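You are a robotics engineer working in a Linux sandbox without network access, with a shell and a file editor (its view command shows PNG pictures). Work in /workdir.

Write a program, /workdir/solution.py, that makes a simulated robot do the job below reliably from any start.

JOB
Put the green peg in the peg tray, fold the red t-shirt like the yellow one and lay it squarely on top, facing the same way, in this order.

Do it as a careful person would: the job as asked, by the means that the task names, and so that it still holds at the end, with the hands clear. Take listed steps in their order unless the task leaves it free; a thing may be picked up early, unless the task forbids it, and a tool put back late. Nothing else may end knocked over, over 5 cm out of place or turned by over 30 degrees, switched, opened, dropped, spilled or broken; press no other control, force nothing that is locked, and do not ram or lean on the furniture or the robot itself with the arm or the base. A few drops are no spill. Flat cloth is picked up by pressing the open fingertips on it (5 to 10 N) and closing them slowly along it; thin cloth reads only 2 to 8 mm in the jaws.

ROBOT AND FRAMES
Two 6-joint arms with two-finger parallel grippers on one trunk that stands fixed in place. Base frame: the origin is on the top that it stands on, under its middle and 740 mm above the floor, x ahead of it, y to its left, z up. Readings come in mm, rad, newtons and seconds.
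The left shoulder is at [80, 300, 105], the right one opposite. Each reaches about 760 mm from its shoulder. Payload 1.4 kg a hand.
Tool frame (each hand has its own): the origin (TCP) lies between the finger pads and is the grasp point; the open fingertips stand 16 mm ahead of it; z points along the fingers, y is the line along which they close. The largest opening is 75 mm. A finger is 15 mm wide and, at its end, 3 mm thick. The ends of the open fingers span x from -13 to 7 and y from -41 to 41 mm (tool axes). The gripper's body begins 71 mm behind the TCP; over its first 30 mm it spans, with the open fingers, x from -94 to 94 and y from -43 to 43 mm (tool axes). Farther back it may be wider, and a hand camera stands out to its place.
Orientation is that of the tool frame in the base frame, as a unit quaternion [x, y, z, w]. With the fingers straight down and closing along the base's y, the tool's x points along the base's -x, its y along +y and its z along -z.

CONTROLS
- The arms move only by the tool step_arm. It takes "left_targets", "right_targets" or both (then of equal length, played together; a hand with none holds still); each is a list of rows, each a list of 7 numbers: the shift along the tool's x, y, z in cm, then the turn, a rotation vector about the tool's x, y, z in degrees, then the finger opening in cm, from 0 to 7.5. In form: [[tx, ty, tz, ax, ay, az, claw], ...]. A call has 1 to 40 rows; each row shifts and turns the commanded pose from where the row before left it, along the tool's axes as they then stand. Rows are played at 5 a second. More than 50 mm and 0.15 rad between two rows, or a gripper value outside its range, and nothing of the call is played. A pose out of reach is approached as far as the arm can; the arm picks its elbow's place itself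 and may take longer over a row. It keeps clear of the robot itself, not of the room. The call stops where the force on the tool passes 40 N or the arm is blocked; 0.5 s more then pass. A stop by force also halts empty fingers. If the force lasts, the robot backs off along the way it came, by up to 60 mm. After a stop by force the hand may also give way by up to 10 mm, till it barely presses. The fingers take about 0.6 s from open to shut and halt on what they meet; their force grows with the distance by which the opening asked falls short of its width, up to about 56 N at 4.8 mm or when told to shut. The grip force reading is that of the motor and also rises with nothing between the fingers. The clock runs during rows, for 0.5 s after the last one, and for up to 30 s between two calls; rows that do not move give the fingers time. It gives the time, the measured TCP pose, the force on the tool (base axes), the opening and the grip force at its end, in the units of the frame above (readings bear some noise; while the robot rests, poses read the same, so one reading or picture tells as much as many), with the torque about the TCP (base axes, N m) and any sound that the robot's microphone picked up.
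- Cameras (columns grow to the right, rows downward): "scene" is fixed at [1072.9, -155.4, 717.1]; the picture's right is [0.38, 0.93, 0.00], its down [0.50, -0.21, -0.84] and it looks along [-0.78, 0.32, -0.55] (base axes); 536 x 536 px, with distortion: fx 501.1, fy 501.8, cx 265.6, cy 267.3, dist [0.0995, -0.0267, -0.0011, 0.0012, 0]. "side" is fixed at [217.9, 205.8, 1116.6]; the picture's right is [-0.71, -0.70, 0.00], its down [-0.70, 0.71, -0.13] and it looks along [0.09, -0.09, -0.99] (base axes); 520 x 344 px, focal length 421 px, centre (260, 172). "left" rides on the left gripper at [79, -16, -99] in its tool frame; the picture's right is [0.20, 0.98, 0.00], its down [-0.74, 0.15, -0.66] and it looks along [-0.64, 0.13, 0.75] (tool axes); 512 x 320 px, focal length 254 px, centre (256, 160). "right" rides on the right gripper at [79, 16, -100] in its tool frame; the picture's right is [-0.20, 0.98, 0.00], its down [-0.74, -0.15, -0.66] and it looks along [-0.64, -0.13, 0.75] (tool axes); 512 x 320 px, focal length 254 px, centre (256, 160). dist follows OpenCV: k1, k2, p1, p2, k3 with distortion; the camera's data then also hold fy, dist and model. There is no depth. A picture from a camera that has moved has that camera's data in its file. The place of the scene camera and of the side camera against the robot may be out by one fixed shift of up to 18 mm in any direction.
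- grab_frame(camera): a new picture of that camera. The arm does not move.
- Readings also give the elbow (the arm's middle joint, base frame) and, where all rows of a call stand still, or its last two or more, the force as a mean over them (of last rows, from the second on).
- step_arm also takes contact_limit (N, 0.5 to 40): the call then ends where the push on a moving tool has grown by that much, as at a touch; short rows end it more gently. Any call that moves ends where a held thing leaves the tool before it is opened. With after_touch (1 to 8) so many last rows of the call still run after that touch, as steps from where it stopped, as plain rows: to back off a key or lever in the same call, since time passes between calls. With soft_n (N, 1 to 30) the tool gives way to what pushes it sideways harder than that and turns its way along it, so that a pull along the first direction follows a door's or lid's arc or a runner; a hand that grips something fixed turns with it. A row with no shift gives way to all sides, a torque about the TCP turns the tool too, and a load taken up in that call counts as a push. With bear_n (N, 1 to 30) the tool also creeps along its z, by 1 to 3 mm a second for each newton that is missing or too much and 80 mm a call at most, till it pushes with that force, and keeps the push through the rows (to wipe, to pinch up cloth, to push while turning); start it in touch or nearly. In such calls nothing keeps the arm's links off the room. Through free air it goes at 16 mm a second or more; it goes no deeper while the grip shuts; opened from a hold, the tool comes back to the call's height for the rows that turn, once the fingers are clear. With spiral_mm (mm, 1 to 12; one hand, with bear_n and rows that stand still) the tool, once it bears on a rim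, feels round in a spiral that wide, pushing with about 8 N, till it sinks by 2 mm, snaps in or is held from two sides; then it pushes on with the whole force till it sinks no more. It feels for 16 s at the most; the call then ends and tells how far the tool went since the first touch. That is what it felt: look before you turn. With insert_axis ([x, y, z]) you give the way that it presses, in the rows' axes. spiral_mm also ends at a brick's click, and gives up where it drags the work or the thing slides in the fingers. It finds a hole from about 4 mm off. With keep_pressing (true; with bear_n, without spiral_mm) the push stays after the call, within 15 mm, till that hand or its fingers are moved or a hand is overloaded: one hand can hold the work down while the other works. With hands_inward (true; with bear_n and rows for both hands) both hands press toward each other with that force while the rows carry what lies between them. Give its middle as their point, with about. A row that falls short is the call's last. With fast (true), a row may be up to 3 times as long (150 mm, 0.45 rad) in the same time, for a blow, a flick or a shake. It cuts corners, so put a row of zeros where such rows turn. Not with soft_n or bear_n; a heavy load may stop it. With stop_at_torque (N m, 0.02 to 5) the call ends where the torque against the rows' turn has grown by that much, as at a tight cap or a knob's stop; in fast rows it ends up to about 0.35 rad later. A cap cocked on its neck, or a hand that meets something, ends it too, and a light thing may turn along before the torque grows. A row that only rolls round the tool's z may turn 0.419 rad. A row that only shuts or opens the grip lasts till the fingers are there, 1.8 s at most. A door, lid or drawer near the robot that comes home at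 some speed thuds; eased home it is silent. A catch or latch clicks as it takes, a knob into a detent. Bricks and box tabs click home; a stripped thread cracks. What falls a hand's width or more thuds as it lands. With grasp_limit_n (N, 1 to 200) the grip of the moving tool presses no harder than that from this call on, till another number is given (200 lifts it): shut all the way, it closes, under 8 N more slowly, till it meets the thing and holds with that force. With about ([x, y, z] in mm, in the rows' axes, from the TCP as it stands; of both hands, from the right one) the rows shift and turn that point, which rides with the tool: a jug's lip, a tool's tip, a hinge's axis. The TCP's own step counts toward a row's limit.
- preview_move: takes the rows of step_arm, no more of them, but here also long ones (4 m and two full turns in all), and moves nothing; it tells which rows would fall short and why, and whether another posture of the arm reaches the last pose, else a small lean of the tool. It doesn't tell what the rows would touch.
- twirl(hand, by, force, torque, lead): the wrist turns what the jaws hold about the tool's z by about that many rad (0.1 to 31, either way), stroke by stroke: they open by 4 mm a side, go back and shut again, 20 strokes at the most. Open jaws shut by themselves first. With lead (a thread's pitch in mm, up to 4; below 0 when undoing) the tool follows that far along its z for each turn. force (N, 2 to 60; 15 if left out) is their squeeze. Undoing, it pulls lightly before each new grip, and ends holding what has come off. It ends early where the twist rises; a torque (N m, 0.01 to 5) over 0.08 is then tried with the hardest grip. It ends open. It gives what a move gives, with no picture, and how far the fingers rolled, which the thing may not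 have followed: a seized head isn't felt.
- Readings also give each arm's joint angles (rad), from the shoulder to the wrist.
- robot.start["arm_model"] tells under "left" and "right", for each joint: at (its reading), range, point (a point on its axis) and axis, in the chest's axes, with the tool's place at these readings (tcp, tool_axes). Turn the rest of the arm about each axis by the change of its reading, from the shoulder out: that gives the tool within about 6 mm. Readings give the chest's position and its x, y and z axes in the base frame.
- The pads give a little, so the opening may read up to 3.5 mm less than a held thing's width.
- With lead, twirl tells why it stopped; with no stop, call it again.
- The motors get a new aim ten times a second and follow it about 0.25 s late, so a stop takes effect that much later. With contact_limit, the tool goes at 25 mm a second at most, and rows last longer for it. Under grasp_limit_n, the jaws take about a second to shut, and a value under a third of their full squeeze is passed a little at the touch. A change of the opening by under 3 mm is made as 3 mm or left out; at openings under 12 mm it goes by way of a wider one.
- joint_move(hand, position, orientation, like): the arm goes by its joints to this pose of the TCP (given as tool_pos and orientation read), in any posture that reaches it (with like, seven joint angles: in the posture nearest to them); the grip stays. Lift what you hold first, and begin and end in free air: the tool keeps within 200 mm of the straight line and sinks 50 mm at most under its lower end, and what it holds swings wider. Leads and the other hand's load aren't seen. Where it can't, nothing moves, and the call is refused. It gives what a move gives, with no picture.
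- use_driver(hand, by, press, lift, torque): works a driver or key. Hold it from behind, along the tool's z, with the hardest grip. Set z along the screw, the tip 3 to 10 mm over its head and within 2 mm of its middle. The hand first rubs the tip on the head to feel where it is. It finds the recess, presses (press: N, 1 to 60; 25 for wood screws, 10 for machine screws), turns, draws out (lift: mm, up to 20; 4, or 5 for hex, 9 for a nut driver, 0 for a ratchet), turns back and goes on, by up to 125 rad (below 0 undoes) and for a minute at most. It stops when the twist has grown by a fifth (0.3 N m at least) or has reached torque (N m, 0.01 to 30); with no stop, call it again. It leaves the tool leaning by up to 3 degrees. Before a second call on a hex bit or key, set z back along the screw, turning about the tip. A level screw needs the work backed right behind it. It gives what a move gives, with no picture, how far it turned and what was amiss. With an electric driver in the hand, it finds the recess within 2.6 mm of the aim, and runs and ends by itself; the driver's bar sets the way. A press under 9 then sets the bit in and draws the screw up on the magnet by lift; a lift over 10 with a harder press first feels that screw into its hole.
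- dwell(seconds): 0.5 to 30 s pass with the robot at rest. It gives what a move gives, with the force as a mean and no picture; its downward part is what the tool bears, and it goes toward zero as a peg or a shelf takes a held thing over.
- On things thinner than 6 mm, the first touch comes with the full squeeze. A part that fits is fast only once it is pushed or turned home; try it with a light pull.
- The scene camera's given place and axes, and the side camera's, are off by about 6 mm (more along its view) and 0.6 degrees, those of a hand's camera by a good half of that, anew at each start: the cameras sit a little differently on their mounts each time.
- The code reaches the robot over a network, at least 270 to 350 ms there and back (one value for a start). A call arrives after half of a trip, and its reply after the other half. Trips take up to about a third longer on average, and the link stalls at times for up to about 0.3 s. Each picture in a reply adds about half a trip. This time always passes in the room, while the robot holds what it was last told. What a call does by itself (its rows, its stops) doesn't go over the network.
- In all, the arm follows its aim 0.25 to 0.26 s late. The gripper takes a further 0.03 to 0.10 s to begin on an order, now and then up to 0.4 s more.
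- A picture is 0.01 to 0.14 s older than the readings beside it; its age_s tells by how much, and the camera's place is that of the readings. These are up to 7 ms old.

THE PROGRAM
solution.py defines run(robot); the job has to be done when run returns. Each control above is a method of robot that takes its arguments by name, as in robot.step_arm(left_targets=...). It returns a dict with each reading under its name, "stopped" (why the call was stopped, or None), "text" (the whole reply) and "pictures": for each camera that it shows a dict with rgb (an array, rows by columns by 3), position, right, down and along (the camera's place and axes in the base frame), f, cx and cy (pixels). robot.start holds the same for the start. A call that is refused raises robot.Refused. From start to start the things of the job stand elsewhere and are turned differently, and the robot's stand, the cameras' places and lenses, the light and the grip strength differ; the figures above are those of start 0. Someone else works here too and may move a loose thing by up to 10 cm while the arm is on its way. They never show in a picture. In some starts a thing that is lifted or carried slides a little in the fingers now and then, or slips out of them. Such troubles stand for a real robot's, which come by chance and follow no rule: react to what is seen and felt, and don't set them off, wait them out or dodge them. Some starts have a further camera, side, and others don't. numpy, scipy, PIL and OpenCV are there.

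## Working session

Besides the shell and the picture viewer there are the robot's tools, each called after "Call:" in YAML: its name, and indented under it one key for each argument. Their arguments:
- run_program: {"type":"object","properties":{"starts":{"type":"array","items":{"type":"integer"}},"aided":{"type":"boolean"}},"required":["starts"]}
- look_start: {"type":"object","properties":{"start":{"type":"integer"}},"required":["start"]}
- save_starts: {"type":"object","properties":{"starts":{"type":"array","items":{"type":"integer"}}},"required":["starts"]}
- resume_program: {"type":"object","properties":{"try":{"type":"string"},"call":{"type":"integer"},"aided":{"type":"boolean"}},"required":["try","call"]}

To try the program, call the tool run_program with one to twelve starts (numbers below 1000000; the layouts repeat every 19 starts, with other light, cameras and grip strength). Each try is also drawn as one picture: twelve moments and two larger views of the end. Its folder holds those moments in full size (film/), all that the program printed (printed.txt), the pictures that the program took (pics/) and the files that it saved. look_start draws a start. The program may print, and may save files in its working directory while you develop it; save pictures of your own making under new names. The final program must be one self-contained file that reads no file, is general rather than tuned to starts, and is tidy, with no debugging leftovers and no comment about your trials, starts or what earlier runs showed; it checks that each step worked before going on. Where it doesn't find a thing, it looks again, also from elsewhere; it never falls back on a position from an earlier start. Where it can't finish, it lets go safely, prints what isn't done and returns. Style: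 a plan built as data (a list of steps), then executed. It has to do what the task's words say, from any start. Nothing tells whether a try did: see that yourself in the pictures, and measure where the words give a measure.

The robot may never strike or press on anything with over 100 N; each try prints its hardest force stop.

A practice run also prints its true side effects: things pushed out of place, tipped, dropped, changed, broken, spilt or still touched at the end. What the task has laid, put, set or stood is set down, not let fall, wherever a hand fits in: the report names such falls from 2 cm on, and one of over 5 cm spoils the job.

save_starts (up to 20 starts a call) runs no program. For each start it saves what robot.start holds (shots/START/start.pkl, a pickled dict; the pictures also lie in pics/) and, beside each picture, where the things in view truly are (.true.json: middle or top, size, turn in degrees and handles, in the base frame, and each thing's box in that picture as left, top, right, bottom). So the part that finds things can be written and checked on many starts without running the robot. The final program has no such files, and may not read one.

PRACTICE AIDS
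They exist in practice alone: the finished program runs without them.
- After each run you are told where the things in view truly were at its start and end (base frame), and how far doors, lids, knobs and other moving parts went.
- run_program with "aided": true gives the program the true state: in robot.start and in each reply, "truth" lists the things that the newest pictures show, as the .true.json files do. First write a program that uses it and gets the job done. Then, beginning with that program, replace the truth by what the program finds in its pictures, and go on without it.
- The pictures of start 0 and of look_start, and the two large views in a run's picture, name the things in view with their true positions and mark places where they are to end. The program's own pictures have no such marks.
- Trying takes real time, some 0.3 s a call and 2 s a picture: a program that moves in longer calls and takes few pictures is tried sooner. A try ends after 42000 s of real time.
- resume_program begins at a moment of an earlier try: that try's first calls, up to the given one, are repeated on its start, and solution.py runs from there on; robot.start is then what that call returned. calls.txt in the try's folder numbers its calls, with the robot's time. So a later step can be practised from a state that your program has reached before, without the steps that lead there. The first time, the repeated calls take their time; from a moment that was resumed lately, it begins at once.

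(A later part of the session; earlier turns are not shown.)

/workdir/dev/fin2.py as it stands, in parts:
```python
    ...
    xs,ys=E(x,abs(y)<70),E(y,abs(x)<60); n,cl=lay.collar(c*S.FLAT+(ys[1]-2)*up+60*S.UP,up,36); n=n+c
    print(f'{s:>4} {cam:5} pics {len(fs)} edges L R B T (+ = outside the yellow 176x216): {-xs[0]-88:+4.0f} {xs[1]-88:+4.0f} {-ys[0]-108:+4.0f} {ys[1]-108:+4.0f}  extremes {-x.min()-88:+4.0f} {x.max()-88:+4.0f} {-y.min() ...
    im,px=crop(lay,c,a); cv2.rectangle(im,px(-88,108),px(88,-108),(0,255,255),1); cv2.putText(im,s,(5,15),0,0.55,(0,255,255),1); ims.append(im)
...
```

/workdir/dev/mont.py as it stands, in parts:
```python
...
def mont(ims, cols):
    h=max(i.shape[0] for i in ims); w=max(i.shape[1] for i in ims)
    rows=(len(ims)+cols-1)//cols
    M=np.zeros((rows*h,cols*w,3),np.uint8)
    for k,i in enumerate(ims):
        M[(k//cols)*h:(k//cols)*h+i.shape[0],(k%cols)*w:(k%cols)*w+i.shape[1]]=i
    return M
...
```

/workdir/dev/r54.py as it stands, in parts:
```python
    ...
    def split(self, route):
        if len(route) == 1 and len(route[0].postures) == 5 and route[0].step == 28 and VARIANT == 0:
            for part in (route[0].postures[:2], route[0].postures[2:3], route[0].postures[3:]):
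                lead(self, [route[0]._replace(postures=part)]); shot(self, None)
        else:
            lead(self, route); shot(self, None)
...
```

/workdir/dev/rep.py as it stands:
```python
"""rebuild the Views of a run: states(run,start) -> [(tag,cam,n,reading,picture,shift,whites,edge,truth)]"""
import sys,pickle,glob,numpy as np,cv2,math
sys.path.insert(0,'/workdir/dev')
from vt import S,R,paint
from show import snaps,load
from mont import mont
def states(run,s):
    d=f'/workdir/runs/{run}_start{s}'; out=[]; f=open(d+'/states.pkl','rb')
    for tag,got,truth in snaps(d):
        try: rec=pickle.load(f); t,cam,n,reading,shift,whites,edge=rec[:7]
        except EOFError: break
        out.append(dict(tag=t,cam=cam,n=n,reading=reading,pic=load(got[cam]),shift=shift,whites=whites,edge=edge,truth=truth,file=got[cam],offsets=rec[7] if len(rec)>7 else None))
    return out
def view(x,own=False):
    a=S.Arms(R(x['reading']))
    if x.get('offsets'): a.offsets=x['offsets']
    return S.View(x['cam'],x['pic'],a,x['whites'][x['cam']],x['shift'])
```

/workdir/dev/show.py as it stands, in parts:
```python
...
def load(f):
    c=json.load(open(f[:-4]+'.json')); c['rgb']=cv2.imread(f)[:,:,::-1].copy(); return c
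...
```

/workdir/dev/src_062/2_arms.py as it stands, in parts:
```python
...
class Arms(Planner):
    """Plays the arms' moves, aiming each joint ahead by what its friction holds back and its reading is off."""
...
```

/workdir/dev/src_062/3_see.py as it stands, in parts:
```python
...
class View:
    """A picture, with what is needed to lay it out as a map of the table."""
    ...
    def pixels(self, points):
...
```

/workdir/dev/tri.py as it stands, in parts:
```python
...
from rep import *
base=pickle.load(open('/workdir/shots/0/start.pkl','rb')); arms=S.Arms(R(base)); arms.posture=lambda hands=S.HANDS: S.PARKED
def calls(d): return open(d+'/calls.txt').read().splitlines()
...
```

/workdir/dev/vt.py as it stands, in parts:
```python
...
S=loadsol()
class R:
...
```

Call:
run_program:
  starts: [623,624,625,626,627,628,629,630,631,632,633,634]

```text
start 623: the program ran to its end; ended at 292 s after 128 calls; force stops 0; side effects: none; picture: runs/065_start623/film.png
truly, at the start (base frame, mm): green peg middle [247.0, -120.0, 8.0], turned -99.0 degrees; peg tray top [412.0, 441.0, 5.0], turned 23.0 degrees; red t-shirt middle [297.0, 48.0, 26.0], its own corners (two of the hem, then the upper outer ends) [[283.0, 61.0, 1.0], [293.0, -5.0, 1.0], [300.0, -47.0, 5.0], [264.0, 141.0, 1.0]], the middle of its top edge [255.0, -58.0, 1.0], 24% lying open; peg tray middle [412.0, 441.0, 15.0], turned 23.0 degrees; folded yellow t-shirt middle [557.0, 251.0, 31.0], turned 50.0 degrees; blue peg middle [408.0, 463.0, 13.0], turned 26.0 degrees; folded blue t-shirt middle [552.0, 247.0, 10.0], turned 48.0 degrees
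truly, at the end (base frame, mm): green peg middle [414.0, 418.0, 13.0], turned 20.0 degrees; peg tray top [413.0, 438.0, 5.0], turned 22.0 degrees; red t-shirt middle [547.0, 246.0, 54.0], its own corners (two of the hem, then the upper outer ends) [[460.0, 302.0, 43.0], [504.0, 328.0, 43.0], [510.0, 251.0, 60.0], [548.0, 300.0, 43.0]], the middle of its top edge [468.0, 322.0, 46.0], 27% lying open; blue peg middle [410.0, 461.0, 13.0], turned 26.0 degrees; peg tray middle [413.0, 438.0, 15.0], turned 22.0 degrees
Done.

start 624: the program ran to its end; ended at 247 s after 107 calls; force stops 0; side effects: none; picture: runs/065_start624/film.png
truly, at the start (base frame, mm): green peg middle [233.0, -151.0, 8.0], turned -134.0 degrees; peg tray top [401.0, 396.0, 5.0], turned 48.0 degrees; red t-shirt middle [354.0, 79.0, 26.0], its own corners (two of the hem, then the upper outer ends) [[345.0, 96.0, 1.0], [333.0, 30.0, 1.0], [326.0, -12.0, 5.0], [353.0, 178.0, 1.0]], the middle of its top edge [279.0, -8.0, 1.0], 24% lying open; peg tray middle [401.0, 396.0, 15.0], turned 48.0 degrees; blue peg middle [388.0, 415.0, 13.0], turned 51.0 degrees; folded yellow t-shirt middle [578.0, 270.0, 31.0], turned 44.0 degrees; folded blue t-shirt middle [578.0, 267.0, 10.0], turned 42.0 degrees
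truly, at the end (base frame, mm): green peg middle [408.0, 386.0, 13.0], turned -132.0 degrees; peg tray top [401.0, 396.0, 5.0], turned 48.0 degrees; red t-shirt middle [583.0, 247.0, 56.0], its own corners (two of the hem, then the upper outer ends) [[553.0, 310.0, 48.0], [539.0, 308.0, 48.0], [553.0, 241.0, 51.0], [583.0, 320.0, 48.0]], the middle of its top edge [492.0, 335.0, 43.0], 29% lying open; blue peg middle [388.0, 415.0, 13.0], turned 51.0 degrees; peg tray middle [401.0, 396.0, 15.0], turned 48.0 degrees
Done.

start 625: the program ran to its end; ended at 343 s after 164 calls; force stops 0; side effects: wj peg tray was pushed out of place; wj peg blue was pushed out of place; wj peg green was dropped, not set down; picture: runs/065_start625/film.png
truly, at the start (base frame, mm): green peg middle [59.0, -107.0, 8.0], turned -159.0 degrees; peg tray top [349.0, 372.0, 5.0], turned 13.0 degrees; red t-shirt middle [205.0, -17.0, 26.0], its own corners (two of the hem, then the upper outer ends) [[191.0, -5.0, 1.0], [202.0, -70.0, 1.0], [210.0, -112.0, 5.0], [169.0, 75.0, 1.0]], the middle of its top edge [164.0, -125.0, 1.0], 24% lying open; peg tray middle [349.0, 372.0, 15.0], turned 13.0 degrees; blue peg middle [349.0, 394.0, 13.0], turned 16.0 degrees; folded yellow t-shirt middle [477.0, 170.0, 31.0], turned 39.0 degrees; folded blue t-shirt middle [479.0, 170.0, 10.0], turned 36.0 degrees
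truly, at the end (base frame, mm): green peg middle [221.0, 564.0, 13.0], turned -116.0 degrees; peg tray top [205.0, 592.0, 5.0], turned 62.0 degrees; red t-shirt middle [468.0, 146.0, 54.0], its own corners (two of the hem, then the upper outer ends) [[375.0, 206.0, 44.0], [401.0, 221.0, 43.0], [423.0, 133.0, 53.0], [478.0, 180.0, 42.0]], the middle of its top edge [379.0, 208.0, 50.0], 26% lying open; blue peg middle [194.0, 604.0, 14.0], turned 53.0 degrees; peg tray middle [205.0, 592.0, 15.0], turned 62.0 degrees; seedling pot middle [346.0, 841.0, 43.0], turned -45.0 degrees
Not done: put the green peg in the tray (it did not come out right).

start 626: the program ran to its end; ended at 268 s after 112 calls; force stops 0; side effects: none; picture: runs/065_start626/film.png
truly, at the start (base frame, mm): green peg middle [191.0, 6.0, 8.0], turned -164.0 degrees; peg tray top [427.0, 518.0, 5.0], turned 10.0 degrees; red t-shirt middle [399.0, 123.0, 26.0], its own corners (two of the hem, then the upper outer ends) [[398.0, 142.0, 1.0], [359.0, 88.0, 1.0], [335.0, 54.0, 5.0], [439.0, 211.0, 1.0]], the middle of its top edge [294.0, 77.0, 1.0], 24% lying open; folded yellow t-shirt middle [565.0, 259.0, 31.0], turned 47.0 degrees; folded blue t-shirt middle [564.0, 255.0, 10.0], turned 45.0 degrees; peg tray middle [427.0, 518.0, 15.0], turned 10.0 degrees; blue peg middle [428.0, 541.0, 13.0], turned 13.0 degrees
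truly, at the end (base frame, mm): green peg middle [424.0, 511.0, 13.0], turned -171.0 degrees; peg tray top [427.0, 518.0, 5.0], turned 10.0 degrees; red t-shirt middle [558.0, 241.0, 53.0], its own corners (two of the hem, then the upper outer ends) [[483.0, 297.0, 43.0], [507.0, 329.0, 43.0], [499.0, 243.0, 51.0], [571.0, 275.0, 45.0]], the middle of its top edge [477.0, 318.0, 46.0], 27% lying open; blue peg middle [428.0, 541.0, 13.0], turned 13.0 degrees; peg tray middle [427.0, 518.0, 15.0], turned 10.0 degrees
Done.

start 627: the program ran to its end; ended at 289 s after 123 calls; force stops 1, the hardest at 40 N; side effects: none; picture: runs/065_start627/film.png
truly, at the start (base frame, mm): green peg middle [252.0, -82.0, 8.0], turned 65.0 degrees; peg tray top [421.0, 533.0, 5.0], turned 42.0 degrees; red t-shirt middle [318.0, 105.0, 26.0], its own corners (two of the hem, then the upper outer ends) [[306.0, 119.0, 1.0], [310.0, 52.0, 1.0], [313.0, 10.0, 5.0], [293.0, 200.0, 1.0]], the middle of its top edge [266.0, 2.0, 1.0], 24% lying open; folded yellow t-shirt middle [606.0, 292.0, 31.0], turned 46.0 degrees; folded blue t-shirt middle [605.0, 289.0, 10.0], turned 43.0 degrees; peg tray middle [421.0, 533.0, 15.0], turned 42.0 degrees; blue peg middle [410.0, 552.0, 13.0], turned 45.0 degrees
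truly, at the end (base frame, mm): green peg middle [432.0, 525.0, 13.0], turned -135.0 degrees; peg tray top [421.0, 533.0, 5.0], turned 42.0 degrees; red t-shirt middle [605.0, 269.0, 53.0], its own corners (two of the hem, then the upper outer ends) [[539.0, 324.0, 43.0], [586.0, 348.0, 53.0], [564.0, 261.0, 56.0], [616.0, 318.0, 42.0]], the middle of its top edge [519.0, 349.0, 45.0], 28% lying open; blue peg middle [410.0, 552.0, 13.0], turned 45.0 degrees; peg tray middle [421.0, 533.0, 15.0], turned 42.0 degrees
Done.

start 628: the program ran to its end; ended at 259 s after 112 calls; force stops 0; side effects: none; picture: runs/065_start628/film.png
truly, at the start (base frame, mm): green peg middle [206.0, -194.0, 8.0], turned 13.0 degrees; peg tray top [354.0, 400.0, 5.0], turned 45.0 degrees; red t-shirt middle [334.0, 126.0, 26.0], its own corners (two of the hem, then the upper outer ends) [[331.0, 145.0, 1.0], [298.0, 87.0, 1.0], [278.0, 50.0, 5.0], [365.0, 220.0, 1.0]], the middle of its top edge [235.0, 68.0, 1.0], 24% lying open; peg tray middle [354.0, 400.0, 15.0], turned 45.0 degrees; blue peg middle [342.0, 420.0, 13.0], turned 48.0 degrees; folded yellow t-shirt middle [573.0, 264.0, 31.0], turned 41.0 degrees; folded blue t-shirt middle [575.0, 263.0, 10.0], turned 38.0 degrees
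truly, at the end (base frame, mm): green peg middle [354.0, 392.0, 13.0], turned -133.0 degrees; peg tray top [354.0, 400.0, 5.0], turned 45.0 degrees; red t-shirt middle [566.0, 275.0, 53.0], its own corners (two of the hem, then the upper outer ends) [[460.0, 329.0, 42.0], [503.0, 340.0, 43.0], [532.0, 268.0, 59.0], [575.0, 314.0, 43.0]], the middle of its top edge [486.0, 350.0, 55.0], 28% lying open; blue peg middle [342.0, 420.0, 13.0], turned 48.0 degrees; peg tray middle [354.0, 400.0, 15.0], turned 45.0 degrees
Done.

start 629: the program ran to its end; ended at 307 s after 131 calls; force stops 1, the hardest at 40 N; side effects: none; picture: runs/065_start629/film.png
truly, at the start (base frame, mm): green peg middle [263.0, -172.0, 8.0], turned -179.0 degrees; peg tray top [401.0, 439.0, 5.0], turned 61.0 degrees; red t-shirt middle [369.0, 138.0, 26.0], its own corners (two of the hem, then the upper outer ends) [[369.0, 157.0, 1.0], [328.0, 104.0, 1.0], [302.0, 70.0, 5.0], [414.0, 226.0, 1.0]], the middle of its top edge [262.0, 95.0, 1.0], 24% lying open; peg tray middle [401.0, 439.0, 15.0], turned 61.0 degrees; blue peg middle [384.0, 454.0, 13.0], turned 64.0 degrees; folded yellow t-shirt middle [663.0, 351.0, 31.0], turned 50.0 degrees; folded blue t-shirt middle [658.0, 347.0, 10.0], turned 47.0 degrees
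truly, at the end (base frame, mm): green peg middle [409.0, 436.0, 13.0], turned 61.0 degrees; peg tray top [401.0, 439.0, 5.0], turned 61.0 degrees; red t-shirt middle [663.0, 342.0, 54.0], its own corners (two of the hem, then the upper outer ends) [[592.0, 397.0, 43.0], [609.0, 424.0, 43.0], [624.0, 323.0, 52.0], [670.0, 394.0, 43.0]], the middle of its top edge [577.0, 416.0, 45.0], 27% lying open; blue peg middle [384.0, 454.0, 13.0], turned 64.0 degrees; peg tray middle [401.0, 439.0, 15.0], turned 61.0 degrees
Done.

start 630: the program ran to its end; ended at 272 s after 130 calls; force stops 0; side effects: none; picture: runs/065_start630/film.png
truly, at the start (base frame, mm): green peg middle [315.0, -24.0, 8.0], turned 12.0 degrees; peg tray top [390.0, 568.0, 5.0], turned 9.0 degrees; red t-shirt middle [294.0, 173.0, 26.0], its own corners (two of the hem, then the upper outer ends) [[281.0, 187.0, 1.0], [284.0, 121.0, 1.0], [287.0, 78.0, 5.0], [270.0, 269.0, 1.0]], the middle of its top edge [241.0, 71.0, 1.0], 24% lying open; peg tray middle [390.0, 568.0, 15.0], turned 9.0 degrees; folded yellow t-shirt middle [660.0, 421.0, 31.0], turned 41.0 degrees; folded blue t-shirt middle [661.0, 420.0, 10.0], turned 39.0 degrees; blue peg middle [391.0, 590.0, 13.0], turned 12.0 degrees
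truly, at the end (base frame, mm): green peg middle [389.0, 559.0, 13.0], turned 9.0 degrees; peg tray top [390.0, 568.0, 5.0], turned 9.0 degrees; red t-shirt middle [638.0, 413.0, 53.0], its own corners (two of the hem, then the upper outer ends) [[556.0, 449.0, 43.0], [552.0, 490.0, 43.0], [581.0, 398.0, 55.0], [663.0, 444.0, 43.0]], the middle of its top edge [546.0, 471.0, 55.0], 28% lying open; blue peg middle [391.0, 590.0, 13.0], turned 12.0 degrees; peg tray middle [390.0, 568.0, 15.0], turned 9.0 degrees
Done.

start 631: the program ran to its end; ended at 269 s after 120 calls; force stops 0; side effects: none; picture: runs/065_start631/film.png
truly, at the start (base frame, mm): green peg middle [235.0, -58.0, 8.0], turned 9.0 degrees; peg tray top [349.0, 503.0, 5.0], turned 50.0 degrees; red t-shirt middle [322.0, 81.0, 26.0], its own corners (two of the hem, then the upper outer ends) [[316.0, 99.0, 1.0], [296.0, 35.0, 1.0], [283.0, -5.0, 5.0], [333.0, 179.0, 1.0]], the middle of its top edge [237.0, 4.0, 1.0], 24% lying open; peg tray middle [349.0, 503.0, 15.0], turned 50.0 degrees; folded yellow t-shirt middle [615.0, 364.0, 31.0], turned 46.0 degrees; folded blue t-shirt middle [614.0, 361.0, 10.0], turned 43.0 degrees; blue peg middle [336.0, 521.0, 13.0], turned 53.0 degrees
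truly, at the end (base frame, mm): green peg middle [354.0, 496.0, 13.0], turned 50.0 degrees; peg tray top [349.0, 503.0, 5.0], turned 50.0 degrees; red t-shirt middle [635.0, 348.0, 53.0], its own corners (two of the hem, then the upper outer ends) [[556.0, 400.0, 43.0], [567.0, 437.0, 43.0], [586.0, 341.0, 51.0], [646.0, 390.0, 46.0]], the middle of its top edge [543.0, 408.0, 53.0], 27% lying open; blue peg middle [336.0, 521.0, 13.0], turned 53.0 degrees; peg tray middle [349.0, 503.0, 15.0], turned 50.0 degrees
Done.

start 632: the program ran to its end; ended at 253 s after 111 calls; force stops 0; side effects: none; picture: runs/065_start632/film.png
truly, at the start (base frame, mm): green peg middle [181.0, -95.0, 8.0], turned 174.0 degrees; peg tray top [321.0, 423.0, 5.0], turned 76.0 degrees; red t-shirt middle [230.0, 71.0, 26.0], its own corners (two of the hem, then the upper outer ends) [[219.0, 87.0, 1.0], [213.0, 20.0, 1.0], [210.0, -22.0, 5.0], [219.0, 169.0, 1.0]], the middle of its top edge [163.0, -23.0, 1.0], 24% lying open; folded yellow t-shirt middle [541.0, 309.0, 31.0], turned 52.0 degrees; folded blue t-shirt middle [536.0, 304.0, 10.0], turned 50.0 degrees; peg tray middle [321.0, 423.0, 15.0], turned 76.0 degrees; blue peg middle [301.0, 433.0, 13.0], turned 79.0 degrees
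truly, at the end (base frame, mm): green peg middle [335.0, 420.0, 13.0], turned -101.0 degrees; peg tray top [321.0, 423.0, 5.0], turned 76.0 degrees; red t-shirt middle [537.0, 288.0, 54.0], its own corners (two of the hem, then the upper outer ends) [[482.0, 356.0, 43.0], [503.0, 387.0, 51.0], [505.0, 295.0, 52.0], [556.0, 345.0, 43.0]], the middle of its top edge [447.0, 359.0, 44.0], 27% lying open; blue peg middle [301.0, 433.0, 13.0], turned 79.0 degrees; peg tray middle [321.0, 423.0, 15.0], turned 76.0 degrees
Done.

start 633: the program ran to its end; ended at 298 s after 135 calls; force stops 0; side effects: none; picture: runs/065_start633/film.png
truly, at the start (base frame, mm): green peg middle [191.0, -144.0, 8.0], turned 41.0 degrees; peg tray top [422.0, 605.0, 5.0], turned 17.0 degrees; red t-shirt middle [394.0, 234.0, 26.0], its own corners (two of the hem, then the upper outer ends) [[389.0, 253.0, 1.0], [361.0, 192.0, 1.0], [344.0, 153.0, 5.0], [416.0, 331.0, 1.0]], the middle of its top edge [300.0, 168.0, 1.0], 24% lying open; folded yellow t-shirt middle [658.0, 424.0, 31.0], turned 53.0 degrees; folded blue t-shirt middle [652.0, 419.0, 10.0], turned 50.0 degrees; peg tray middle [422.0, 605.0, 15.0], turned 17.0 degrees; blue peg middle [420.0, 627.0, 13.0], turned 20.0 degrees
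truly, at the end (base frame, mm): green peg middle [425.0, 591.0, 13.0], turned -162.0 degrees; peg tray top [422.0, 605.0, 5.0], turned 17.0 degrees; red t-shirt middle [650.0, 419.0, 54.0], its own corners (two of the hem, then the upper outer ends) [[593.0, 456.0, 46.0], [589.0, 472.0, 46.0], [600.0, 389.0, 58.0], [654.0, 464.0, 42.0]], the middle of its top edge [547.0, 483.0, 41.0], 28% lying open; blue peg middle [420.0, 627.0, 13.0], turned 20.0 degrees; peg tray middle [422.0, 605.0, 15.0], turned 17.0 degrees
Done.

start 634: the program ran to its end; ended at 291 s after 130 calls; force stops 0; side effects: none; picture: runs/065_start634/film.png
truly, at the start (base frame, mm): green peg middle [225.0, 153.0, 8.0], turned -87.0 degrees; peg tray top [386.0, 538.0, 5.0], turned 30.0 degrees; red t-shirt middle [406.0, 141.0, 26.0], its own corners (two of the hem, then the upper outer ends) [[400.0, 159.0, 1.0], [377.0, 96.0, 1.0], [363.0, 56.0, 5.0], [420.0, 239.0, 1.0]], the middle of its top edge [317.0, 67.0, 1.0], 24% lying open; peg tray middle [386.0, 538.0, 15.0], turned 30.0 degrees; blue peg middle [379.0, 560.0, 13.0], turned 33.0 degrees; folded yellow t-shirt middle [691.0, 381.0, 31.0], turned 52.0 degrees; folded blue t-shirt middle [685.0, 376.0, 10.0], turned 50.0 degrees
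truly, at the end (base frame, mm): green peg middle [381.0, 528.0, 13.0], turned 28.0 degrees; peg tray top [386.0, 538.0, 5.0], turned 30.0 degrees; red t-shirt middle [693.0, 348.0, 54.0], its own corners (two of the hem, then the upper outer ends) [[621.0, 391.0, 43.0], [638.0, 411.0, 45.0], [641.0, 339.0, 51.0], [706.0, 387.0, 43.0]], the middle of its top edge [601.0, 428.0, 47.0], 28% lying open; blue peg middle [379.0, 560.0, 13.0], turned 33.0 degrees; peg tray middle [386.0, 538.0, 15.0], turned 30.0 degrees
Done.
```

```bash
cd /workdir; cmp solution.py dev/solution_062.py && echo same; python3 dev/fin2.py 065 | sed 's/edges L R B T (+ = outside the yellow 176x216)://'; cp dev/o0.png dev/f0.png; cp dev/o1.png dev/f1.png; awk '{printf "%s:%s%s ",$1,$2,($4=="grab_frame"?"G":"")}' runs/065_start625/calls.txt | cut -c1-900; echo; ls runs/065_start625/pics | grep png | tr '\n' ' '
```

```text
same
 623 side  pics 52    +8   +2   +0   +5  extremes  +11   +5   +8  +14  size 192 238 collar  -2   +0 0.36 yaw 95
 624 side  pics 41    +6   -2  +20   +7  extremes   +8   +0  +26  +14  size 185 256 collar  -8   +0 0.48 yaw 92
 625 side  pics 75   -10  +22   -2   -1  extremes   -7  +28   +2  +13  size 196 231 collar  +2   -0 0.37 yaw 93
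 626 side  pics 43   +12   +0   +9   +1  extremes  +16   +8  +15   +7  size 199 237 collar  -2   +0 0.71 yaw 94
 627 side  pics 46   +10   +2   +3  +11  extremes  +12   +5   +9  +18  size 193 242 collar  +0   +0 0.75 yaw 92
 628 side  pics 43    +3  +14  -16  +15  extremes   +5  +17   -8  +22  size 198 230 collar  +4   +0 0.49 yaw 88
 629 side  pics 50    -2   +6   +3   +6  extremes   +1   +9   +9  +13  size 186 238 collar +16   -0 0.55 yaw 95
 630 side  pics 53   +12   -2   -5   +9  extremes  +15   +5   -2  +10  size 196 225 collar  -2   +0 0.39 yaw 93
 631 side  pics 47    -2  +12  +14   -8  extremes   +0  +14  +20   +0  size 190 236 collar  -4   -0 0.46 yaw 90
 632 side  pics 43    +2   +4   +5   +4  extremes   +3   +6   +8   +8  size 186 232 collar  -8   +0 0.46 yaw 94
 633 side  pics 53    +9   -3   +7  +11  extremes  +14   +1  +13  +15  size 191 244 collar  +4   -0 0.42 yaw 98
 634 side  pics 53   +17   -6   +9   -8  extremes  +25   -2  +11   -0  size 199 227 collar  +0   +0 0.45 yaw 104
1:5.6 2:5.9G 3:6.5G 4:13.4 5:13.7G 6:14.3G 7:14.8G 8:21.6 9:22.0G 10:23.7 11:24.0G 12:28.6 13:33.0 14:33.3G 15:35.4 16:36.9 17:39.5 18:42.6 19:43.0G 20:46.9 21:47.3G 22:48.9 23:49.3G 24:52.3 25:54.5 26:56.2 27:59.2 28:59.5G 29:64.3 30:64.6G 31:66.3 32:67.5 33:67.9G 34:71.5 35:73.8 36:77.0 37:77.4G 38:81.5 39:81.8G 40:84.9 41:85.2G 42:88.5 43:88.9G 44:94.2 45:94.5G 46:95.1G 47:99.7 48:100.0G 49:103.1 50:103.4G 51:106.5 52:106.8G 53:112.0 54:112.4G 55:113.0G 56:118.5 57:122.0 58:124.0 59:124.4G 60:124.9G 61:127.6 62:128.0G 63:128.5G 64:131.1 65:131.5G 66:132.0G 67:134.7 68:135.0G 69:135.5G 70:138.2 71:138.6G 72:139.1G 73:141.8 74:142.2G 75:142.7G 76:145.2 77:145.5G 78:146.0G 79:148.8 80:152.8 81:153.1G 82:160.1 83:160.4G 84:161.0G 85:162.5 86:163.8 87:166.2 88:169.2 89:172.0 90:174.9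 91:177.2 92:183.0 93:183.4G 94:188.9 95:189.2G 96:189.8G 97:191.5 98:192.7 99:196.1 100:199.6 101:202.9 102

000_left.png 000_right.png 000_scene.png 000_side.png 003_left.png 004_right.png 007_side.png 008_scene.png 009_side.png 012_left.png 014_left.png 018_left.png 025_side.png 027_left.png 030_left.png 036_side.png 039_left.png 043_left.png 049_side.png 051_left.png 054_left.png 056_left.png 059_side.png 060_scene.png 062_left.png 065_left.png 067_left.png 070_side.png 071_scene.png 076_side.png 077_scene.png 079_side.png 080_scene.png 082_side.png 083_scene.png 085_side.png 086_scene.png 088_side.png 089_scene.png 091_side.png 092_scene.png 094_side.png 095_scene.png 098_side.png 101_right.png 102_left.png 113_side.png 115_right.png 116_left.png 128_side.png 130_left.png 131_right.png 141_side.png 145_side.png 146_scene.png 148_side.png 149_scene.png 151_side.png 152_scene.png 154_side.png 155_scene.png 157_side.png 158_scene.png 160_side.png 161_scene.png 163_side.png 164_scene.png 166_side.png 167_scene.png 170_side.png 174_left.png 175_right.png 178_right.png 179_left.png 192_side.png 
```

View /workdir/dev/f0.png

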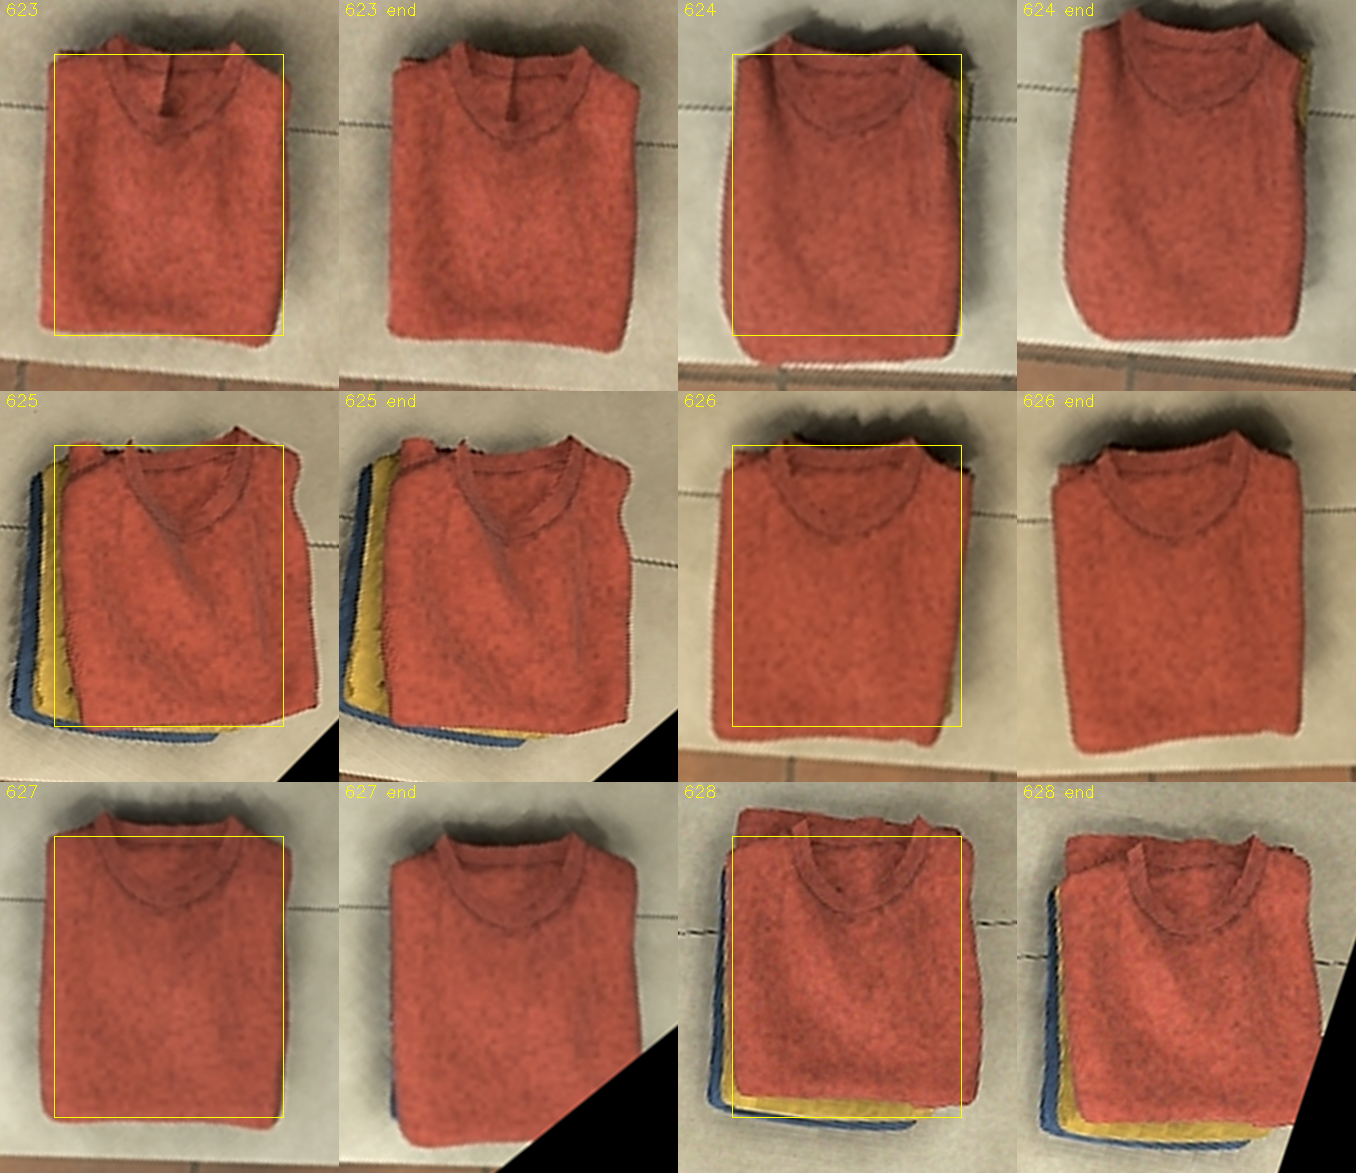

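View /workdir/dev/f1.png

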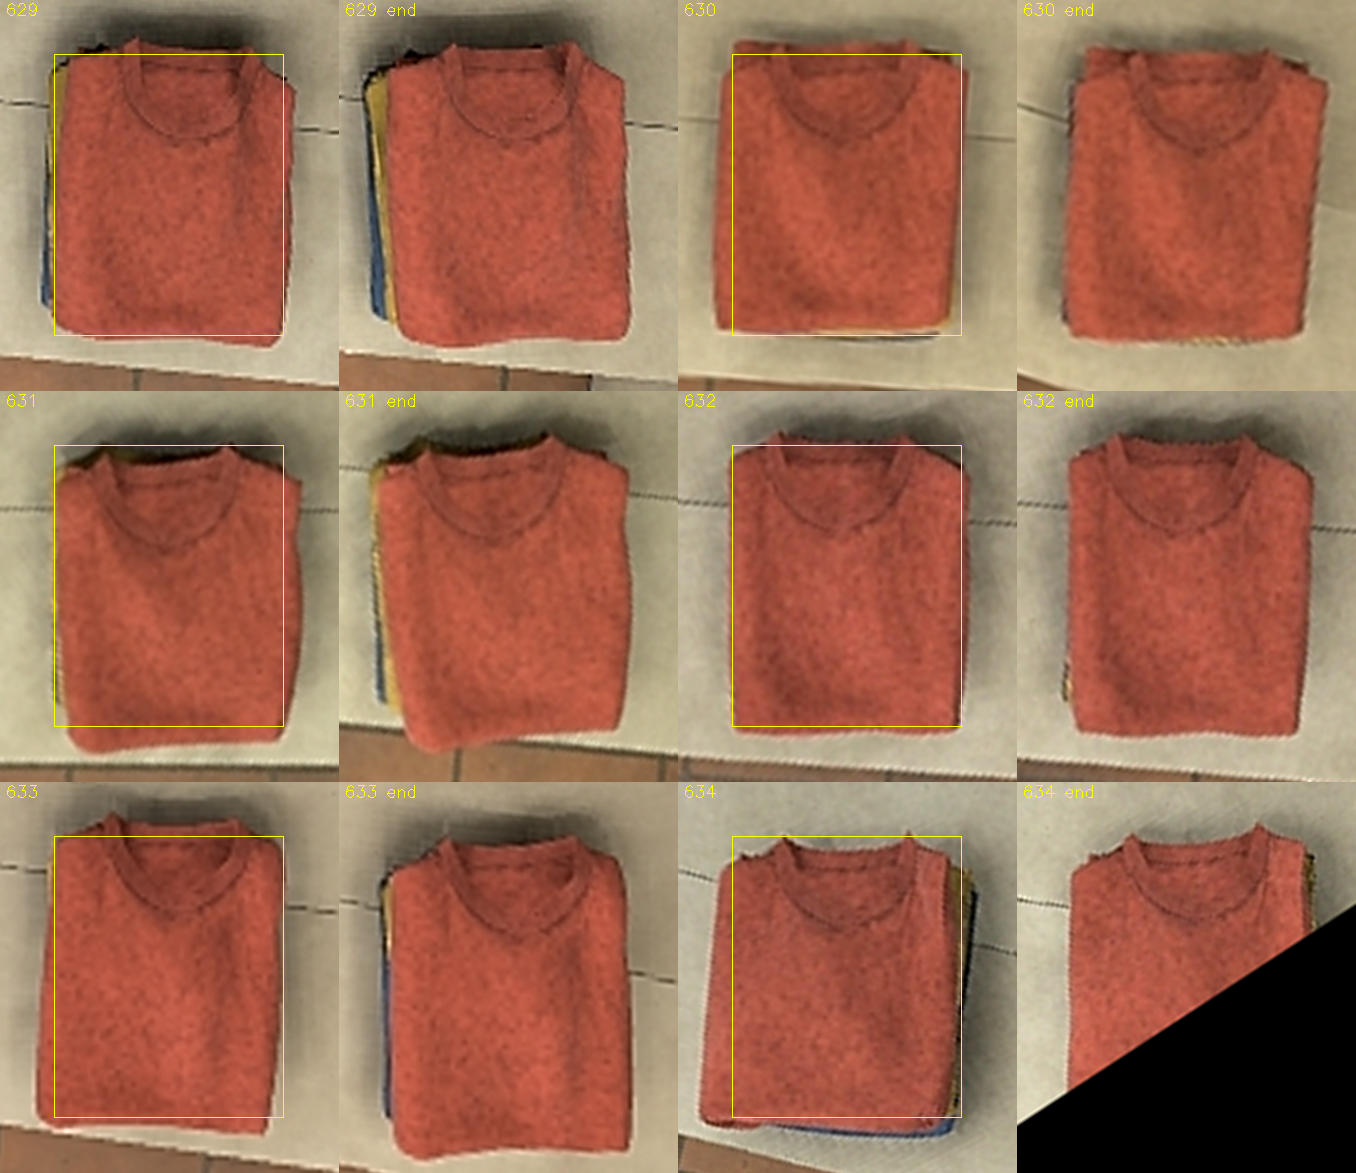

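```bash
cd /workdir; python3 - <<'EOF'
import sys; sys.path.insert(0,'dev')
from rep import *
import pickle
base=pickle.load(open('/workdir/shots/0/start.pkl','rb')); arms=S.Arms(R(base)); arms.posture=lambda hands=S.HANDS: S.PARKED
d='runs/065_start625/pics/'
ims=[]
for n in '009_side 014_left 018_left 025_side 027_left 030_left 036_side 039_left 043_left 049_side 051_left 059_side'.split():
    cam=n.split('_')[1]; p=load(d+n+'.png')
    if cam=='side':
        v=S.View(cam,p,arms); Y,X=np.meshgrid(np.arange(150,-90,-.75),np.arange(330,714,.75),indexing='ij')
        im=cv2.remap(p['rgb'][:,:,::-1].copy(),v.pixels(np.dstack([X,Y,X*0+15])),None,cv2.INTER_CUBIC)
    else: im=p['rgb'][:,:,::-1].copy()
    im=np.uint8(np.clip(im*(225/np.percentile(im,92)),0,255)); cv2.putText(im,n,(5,22),0,0.7,(255,0,0),2); ims.append(im[:320,:512])
cv2.imwrite('dev/o0.png',mont(ims,3))
EOF
sed -n 1,130p src/3_see.py; sed -n 164,250p src/3_see.py
```

```text
# ------------------------------------------------------------------------------------ vision

CELL, GRID_CORNER, GRID_SHAPE = 2.0, at(-230, -500), (390, 620)

# Colours as (least hue, greatest hue, least saturation), measured against the bare table.
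HUES = {"red": (-35, 25, 0.27), "brown": (22, 62, 0.17), "yellow": (58, 100, 0.21), "green": (100, 178, 0.13),
        "blue": (190, 280, 0.17)}
TRAY_COLOURS = ("brown", "blue", "green")
COLLAR, NECKLINE = 57.0, 40.0

# A rectangular thing: the middle of its top, the bearing of its length, and (length, width).
Box = namedtuple("Box", "centre angle size")


def cell_of(point):
    return np.round((point - GRID_CORNER)[..., :2] / CELL).astype(int)


def place_of(cells):
    return GRID_CORNER + CELL * np.asarray(cells, float) @ np.eye(2, 3)


GRID = place_of(np.dstack(np.indices(GRID_SHAPE)[::-1]))


def window(field, point, half):
    """The part of a map that lies within half cells of point; zero beyond the map."""
    column, row = cell_of(point)
    return cv2.warpAffine(field, np.float32([[1, 0, half - column], [0, 1, half - row]]), (2 * half + 1,) * 2)


class View:
    """A picture, with what is needed to lay it out as a map of the table."""

    def __init__(self, camera, picture, arms, white=np.array([0.06, 0.16, 5.0]), shift=0.0):
        self.picture = picture
        self.position = TO_TABLE @ picture["position"] + shift
        self.axes = TO_TABLE @ np.column_stack([picture[name] for name in ("right", "down", "along")])
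        if camera in HANDS:
            (read_tip, read_axes), (tip, axes) = arms.read_pose(camera), arms.pose(camera)
            self.position, self.axes = tip + axes @ read_axes.T @ (self.position - read_tip), axes @ read_axes.T @ self.axes
        logs = np.log(cv2.GaussianBlur(np.float32(picture["rgb"]), (0, 0), 0.7) + 4)
        self.tones = np.dstack([logs[..., 0] - logs[..., 1], logs[..., 1] - logs[..., 2], logs.mean(2)])
        self.clear = self.unhidden(camera, arms)
        self.white = self.table_tone(white)

    def pixels(self, points):
        x, y, depth = np.moveaxis((points - self.position) @ self.axes, -1, 0)
        x, y = x / np.maximum(depth, 1), y / np.maximum(depth, 1)
        if "dist" in self.picture:
            k1, k2, p1, p2, k3 = self.picture["dist"]
            square = np.minimum(x * x + y * y, 1.5)
            gain = 1 + square * (k1 + square * (k2 + square * k3))
            x, y = (x * gain + 2 * p1 * x * y + p2 * (square + 2 * x * x),
                    y * gain + 2 * p2 * x * y + p1 * (square + 2 * y * y))
        focal = self.picture["f"]
        pixels = np.stack([self.picture["cx"] + focal * x, self.picture["cy"] + self.picture.get("fy", focal) * y], -1)
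        return np.where(depth[..., None] > 1, np.clip(pixels - 0.5, -5000, 5000), -5000).astype(np.float32)

    def rays(self, pixels):
        """The lines of sight through pixels, the lens's distortion aside."""
        rays = (pixels - (self.picture["cx"], self.picture["cy"])) / self.picture["f"] @ self.axes[:, :2].T + self.axes[:, 2]
        return rays / np.linalg.norm(rays, axis=-1, keepdims=True)

    def unhidden(self, camera, arms):
        """Which pixels the robot itself does not cover."""
        clear = np.ones(self.tones.shape[:2], np.uint8)
        balls = [(height * POLE, 45 if height < 40 else 16) for height in range(20, 900, 20)]
        for hand, joints in arms.posture().items():
            tip, axes = arms.pose(hand)
            if hand == camera:
                gap = arms.opening(hand) / 2
                solids = [[(x, side * y, z) for z, xs, ys in ((3, (-13, 13), (gap - 3, gap + 7)),
                                                              (-40, (-20, 22), (gap - 3, gap + 22)),
                                                              (-75, (-20, 22), (gap - 3, gap + 27)))
                           for x in xs for y in ys] for side in (-1, 1)]
                solids.append([(x, y, z) for x in (-60, 14) for y in (-52, 52) for z in (-70, -95)])
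                for solid in solids:
                    cv2.fillConvexPoly(clear, cv2.convexHull(np.int32(self.pixels(tip + solid @ axes.T))), 0)
            else:
                balls += list(zip(chain(hand, joints)[2][0], RADII))
                balls += [(tip + axes @ at(0, side * arms.opening(hand) / 2, -20), 20) for side in (-1, 1)]
            balls += [(FOOT[hand] + height * UP, 55) for height in (30, 100, 170)]
        rays = self.rays(np.dstack(np.indices(clear.shape)[::-1, 1::3, 1::3]))
        centres, radii = (np.array(column) for column in zip(*balls))
        tangents = np.sqrt(np.maximum(1, ((centres - self.position) ** 2).sum(1) - (radii + 12) ** 2))
        free = np.uint8((rays @ (centres - self.position).T < tangents).all(2))
        return clear * cv2.resize(free, clear.shape[::-1], interpolation=cv2.INTER_NEAREST)

    def twist(self):
        """The small turn of the camera that sets the room's straight edges square to the table; zero if few show."""
        gray = cv2.resize(cv2.cvtColor(self.picture["rgb"], cv2.COLOR_RGB2GRAY), None, None, 2, 2, cv2.INTER_CUBIC)
        lines = cv2.createLineSegmentDetector().detect(cv2.createCLAHE(4, (6, 4)).apply(cv2.GaussianBlur(gray, (0, 0), 1.5)))[0]
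        ends = np.reshape([] if lines is None else lines, (-1, 2, 2)) / 2 + 0.25
        columns, rows = np.int32(ends.mean(1) - 0.5).T
        spans = np.linalg.norm(ends[:, 0] - ends[:, 1], axis=1) * self.clear[rows, columns]
        rays, spans, twist = self.rays(ends[spans > 22]), spans[spans > 22], np.zeros(3)
        planes = np.cross(rays[:, 0], rays[:, 1])
        planes /= np.linalg.norm(planes, axis=1, keepdims=True)
        for slack in np.geomspace(0.12, 0.015, 25):
            normals = planes @ Rotation.from_rotvec(twist).as_matrix().T
            runs = np.eye(3)[np.abs(normals[:, :2]).argmin(1)]
            errors, slopes = (normals * runs).sum(1), np.cross(normals, runs)
            weighted = slopes.T * (spans / 50) ** 1.5 / (1 + (errors / slack) ** 2) ** 2
            twist -= np.linalg.solve(weighted @ slopes + 0.01 * np.eye(3), weighted @ errors + 0.01 * twist)
        return twist * ((np.abs(errors) < 0.015).sum() > 10 + 0.5 * len(errors))

    def sample(self, height):
        """The tones on the level plane at height, and where they are known."""
        pixels = self.pixels(GRID + height * UP)
        return cv2.remap(self.tones, pixels, None, cv2.INTER_LINEAR), cv2.remap(self.clear, pixels, None, cv2.INTER_NEAREST)

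    def table_tone(self, usual):
        """The tone of the bare table, or the usual one where too little of it shows."""
        tones, known = self.sample(0)
        pale = tones[(known > 0) & (np.abs(tones[..., 0]) < 0.25) & (np.abs(tones[..., 1] - 0.12) < 0.32)
                     & (np.abs(GRID[..., 1] + 80) < 250)]
        return np.median(pale[pale[:, 2] >= np.median(pale[:, 2])], 0) if len(pale) > 400 else usual

    def map(self, colours, height):
        """Evidence for the colours on the plane at height: 1 where seen, -1 where not, 0 where unknown."""
        tones, known = self.sample(height)
        a, b, _ = np.moveaxis(tones - self.white, -1, 0)
        hue, saturation = (np.degrees(np.arctan2(b, a)) + 60) % 360 - 60, np.hypot(a, b)
        strength = np.max([saturation / least * ((hue > low) & (hue < high))
                           for low, high, least in map(HUES.get, colours)], 0)
        return np.float32(np.clip(4 * (strength - 1), -1, 1) * known)


def agreement(field, pattern):
    """How well pattern agrees with field (-1 to 1), for each shift from the middle of field."""
    pattern = np.float32(pattern)
    overlap = cv2.matchTemplate(np.abs(field), np.abs(pattern), cv2.TM_CCORR)
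    return cv2.matchTemplate(field, pattern, cv2.TM_CCORR) / (overlap + 0.05 * np.abs(pattern).sum() + 1e-6)


def peak(scores, slack):
    """The shift with the best score, and that score; shifts beyond slack count for less."""
    shifts = CELL * (np.dstack(np.indices(scores.shape)[::-1]) - len(scores) // 2)
    best = np.unravel_index((scores - 0.02 * (shifts ** 2).sum(2) / slack ** 2).argmax(), scores.shape)
    return at(*shifts[best]), float(scores[best])


def fit_shape(field, corners, centre, angles, reach, slack=60.0, margin=12.0):
    """Where near centre, and at which of the angles, a polygon best matches a map; and how well."""
    half = int((np.linalg.norm(corners, axis=1).max() + margin) / CELL) + 2
    part, best = window(field, centre, half + int(reach / CELL)), None
    for angle in angles:
        inside = np.zeros((2 * half + 1,) * 2, np.uint8)
        cv2.fillPoly(inside, [np.int32(16 * (corners @ turned(angle)[:2, :2].T / CELL + half))], 1, shift=4)
        within = inside * np.where(ndimage.distance_transform_edt(inside) * CELL <= margin, 1.0, 0.15)
        around = (inside - 1.0) * (ndimage.distance_transform_edt(1 - inside) * CELL <= margin)
        shift, score = peak((agreement(part, within) + agreement(part, around)) / 2, slack)
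        if best is None or score > best[2]:
            best = (place_of(cell_of(centre)) + shift + centre[2] * UP, angle, score)
    return best


def corners_of(size):
    return np.array([[1, 1], [-1, 1], [-1, -1], [1, -1]]) * np.divide(size, 2)


def blobs(field, least_area):
    """The outlines of the patches in a map, largest first; hidden cells count as the nearest known ones."""
    gap, nearest = ndimage.distance_transform_edt(field == 0, return_indices=True)
    mask = np.uint8((field[tuple(nearest)] > 0) & (gap < 25))
    mask = cv2.morphologyEx(cv2.morphologyEx(mask, cv2.MORPH_CLOSE, np.ones((3, 3))), cv2.MORPH_OPEN, np.ones((3, 3)))
    contours = sorted(cv2.findContours(mask, cv2.RETR_EXTERNAL, cv2.CHAIN_APPROX_NONE)[0], key=cv2.contourArea, reverse=True)
    return [evenly(place_of(contour[:, 0])) for contour in contours if cv2.contourArea(contour) * CELL ** 2 >= least_area]


def evenly(outline):
    """The closed outline, smoothed, with one point to a millimetre; it runs clockwise."""
    outline = ndimage.uniform_filter1d(outline, 3, axis=0, mode="wrap")
    arcs = np.concatenate([[0], np.cumsum(np.linalg.norm(outline - np.roll(outline, -1, 0), axis=1))])
    return np.column_stack([np.interp(np.arange(arcs[-1]), arcs[:-1], column, period=arcs[-1]) for column in outline.T])


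def stretch(outline, point, start, end):
    """The part of an outline from start to end millimetres on from point, which count clockwise."""
    nearest = np.linalg.norm(outline - point, axis=1).argmin()
    return outline[(nearest + np.arange(start, end, np.sign(end - start))) % len(outline)]


def line_through(points):
    """A point on the line that most of the points lie on, and its direction from the first to the last."""
    dx, dy, x, y = cv2.fitLine(np.float32(points[:, :2]), cv2.DIST_L1, 0, 0.01, 0.01).ravel()
    return at(x, y), at(dx, dy) * np.sign(at(dx, dy) @ (points[-1] - points[0]) or 1)


def crossing(outline, point, direction):
    """Where the line from point in a direction last leaves an outline."""
    aside = np.abs((outline - point) @ left_of(direction))
    return point + direction * ((outline[aside < aside.min() + 3] - point) @ direction).max()


def box_round(outline, height=0.0):
    centre, size, degrees = cv2.minAreaRect(np.float32(outline[:, :2]))
    angle = math.radians(degrees) + (math.pi / 2 if size[1] > size[0] else 0)
    return Box(at(*centre, height), wrapped(angle, math.pi), (max(size), min(size)))


def farthest(outline, direction):
    """The end of an outline in a direction."""
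    extent = outline @ unit(direction)
    ends = outline[extent > extent.max() - 3]
    return ends[np.linalg.norm(ends - outline[extent.argmax()], axis=1) < 25].mean(0)


def inward_at(outline, point, radius=45):
    """The direction from a point on an outline into the shape."""
    near = stretch(outline, point, -radius, radius)
    return unit(6 * left_of(unit(near[0] - near[-1])) + near.mean(0) - point)
```

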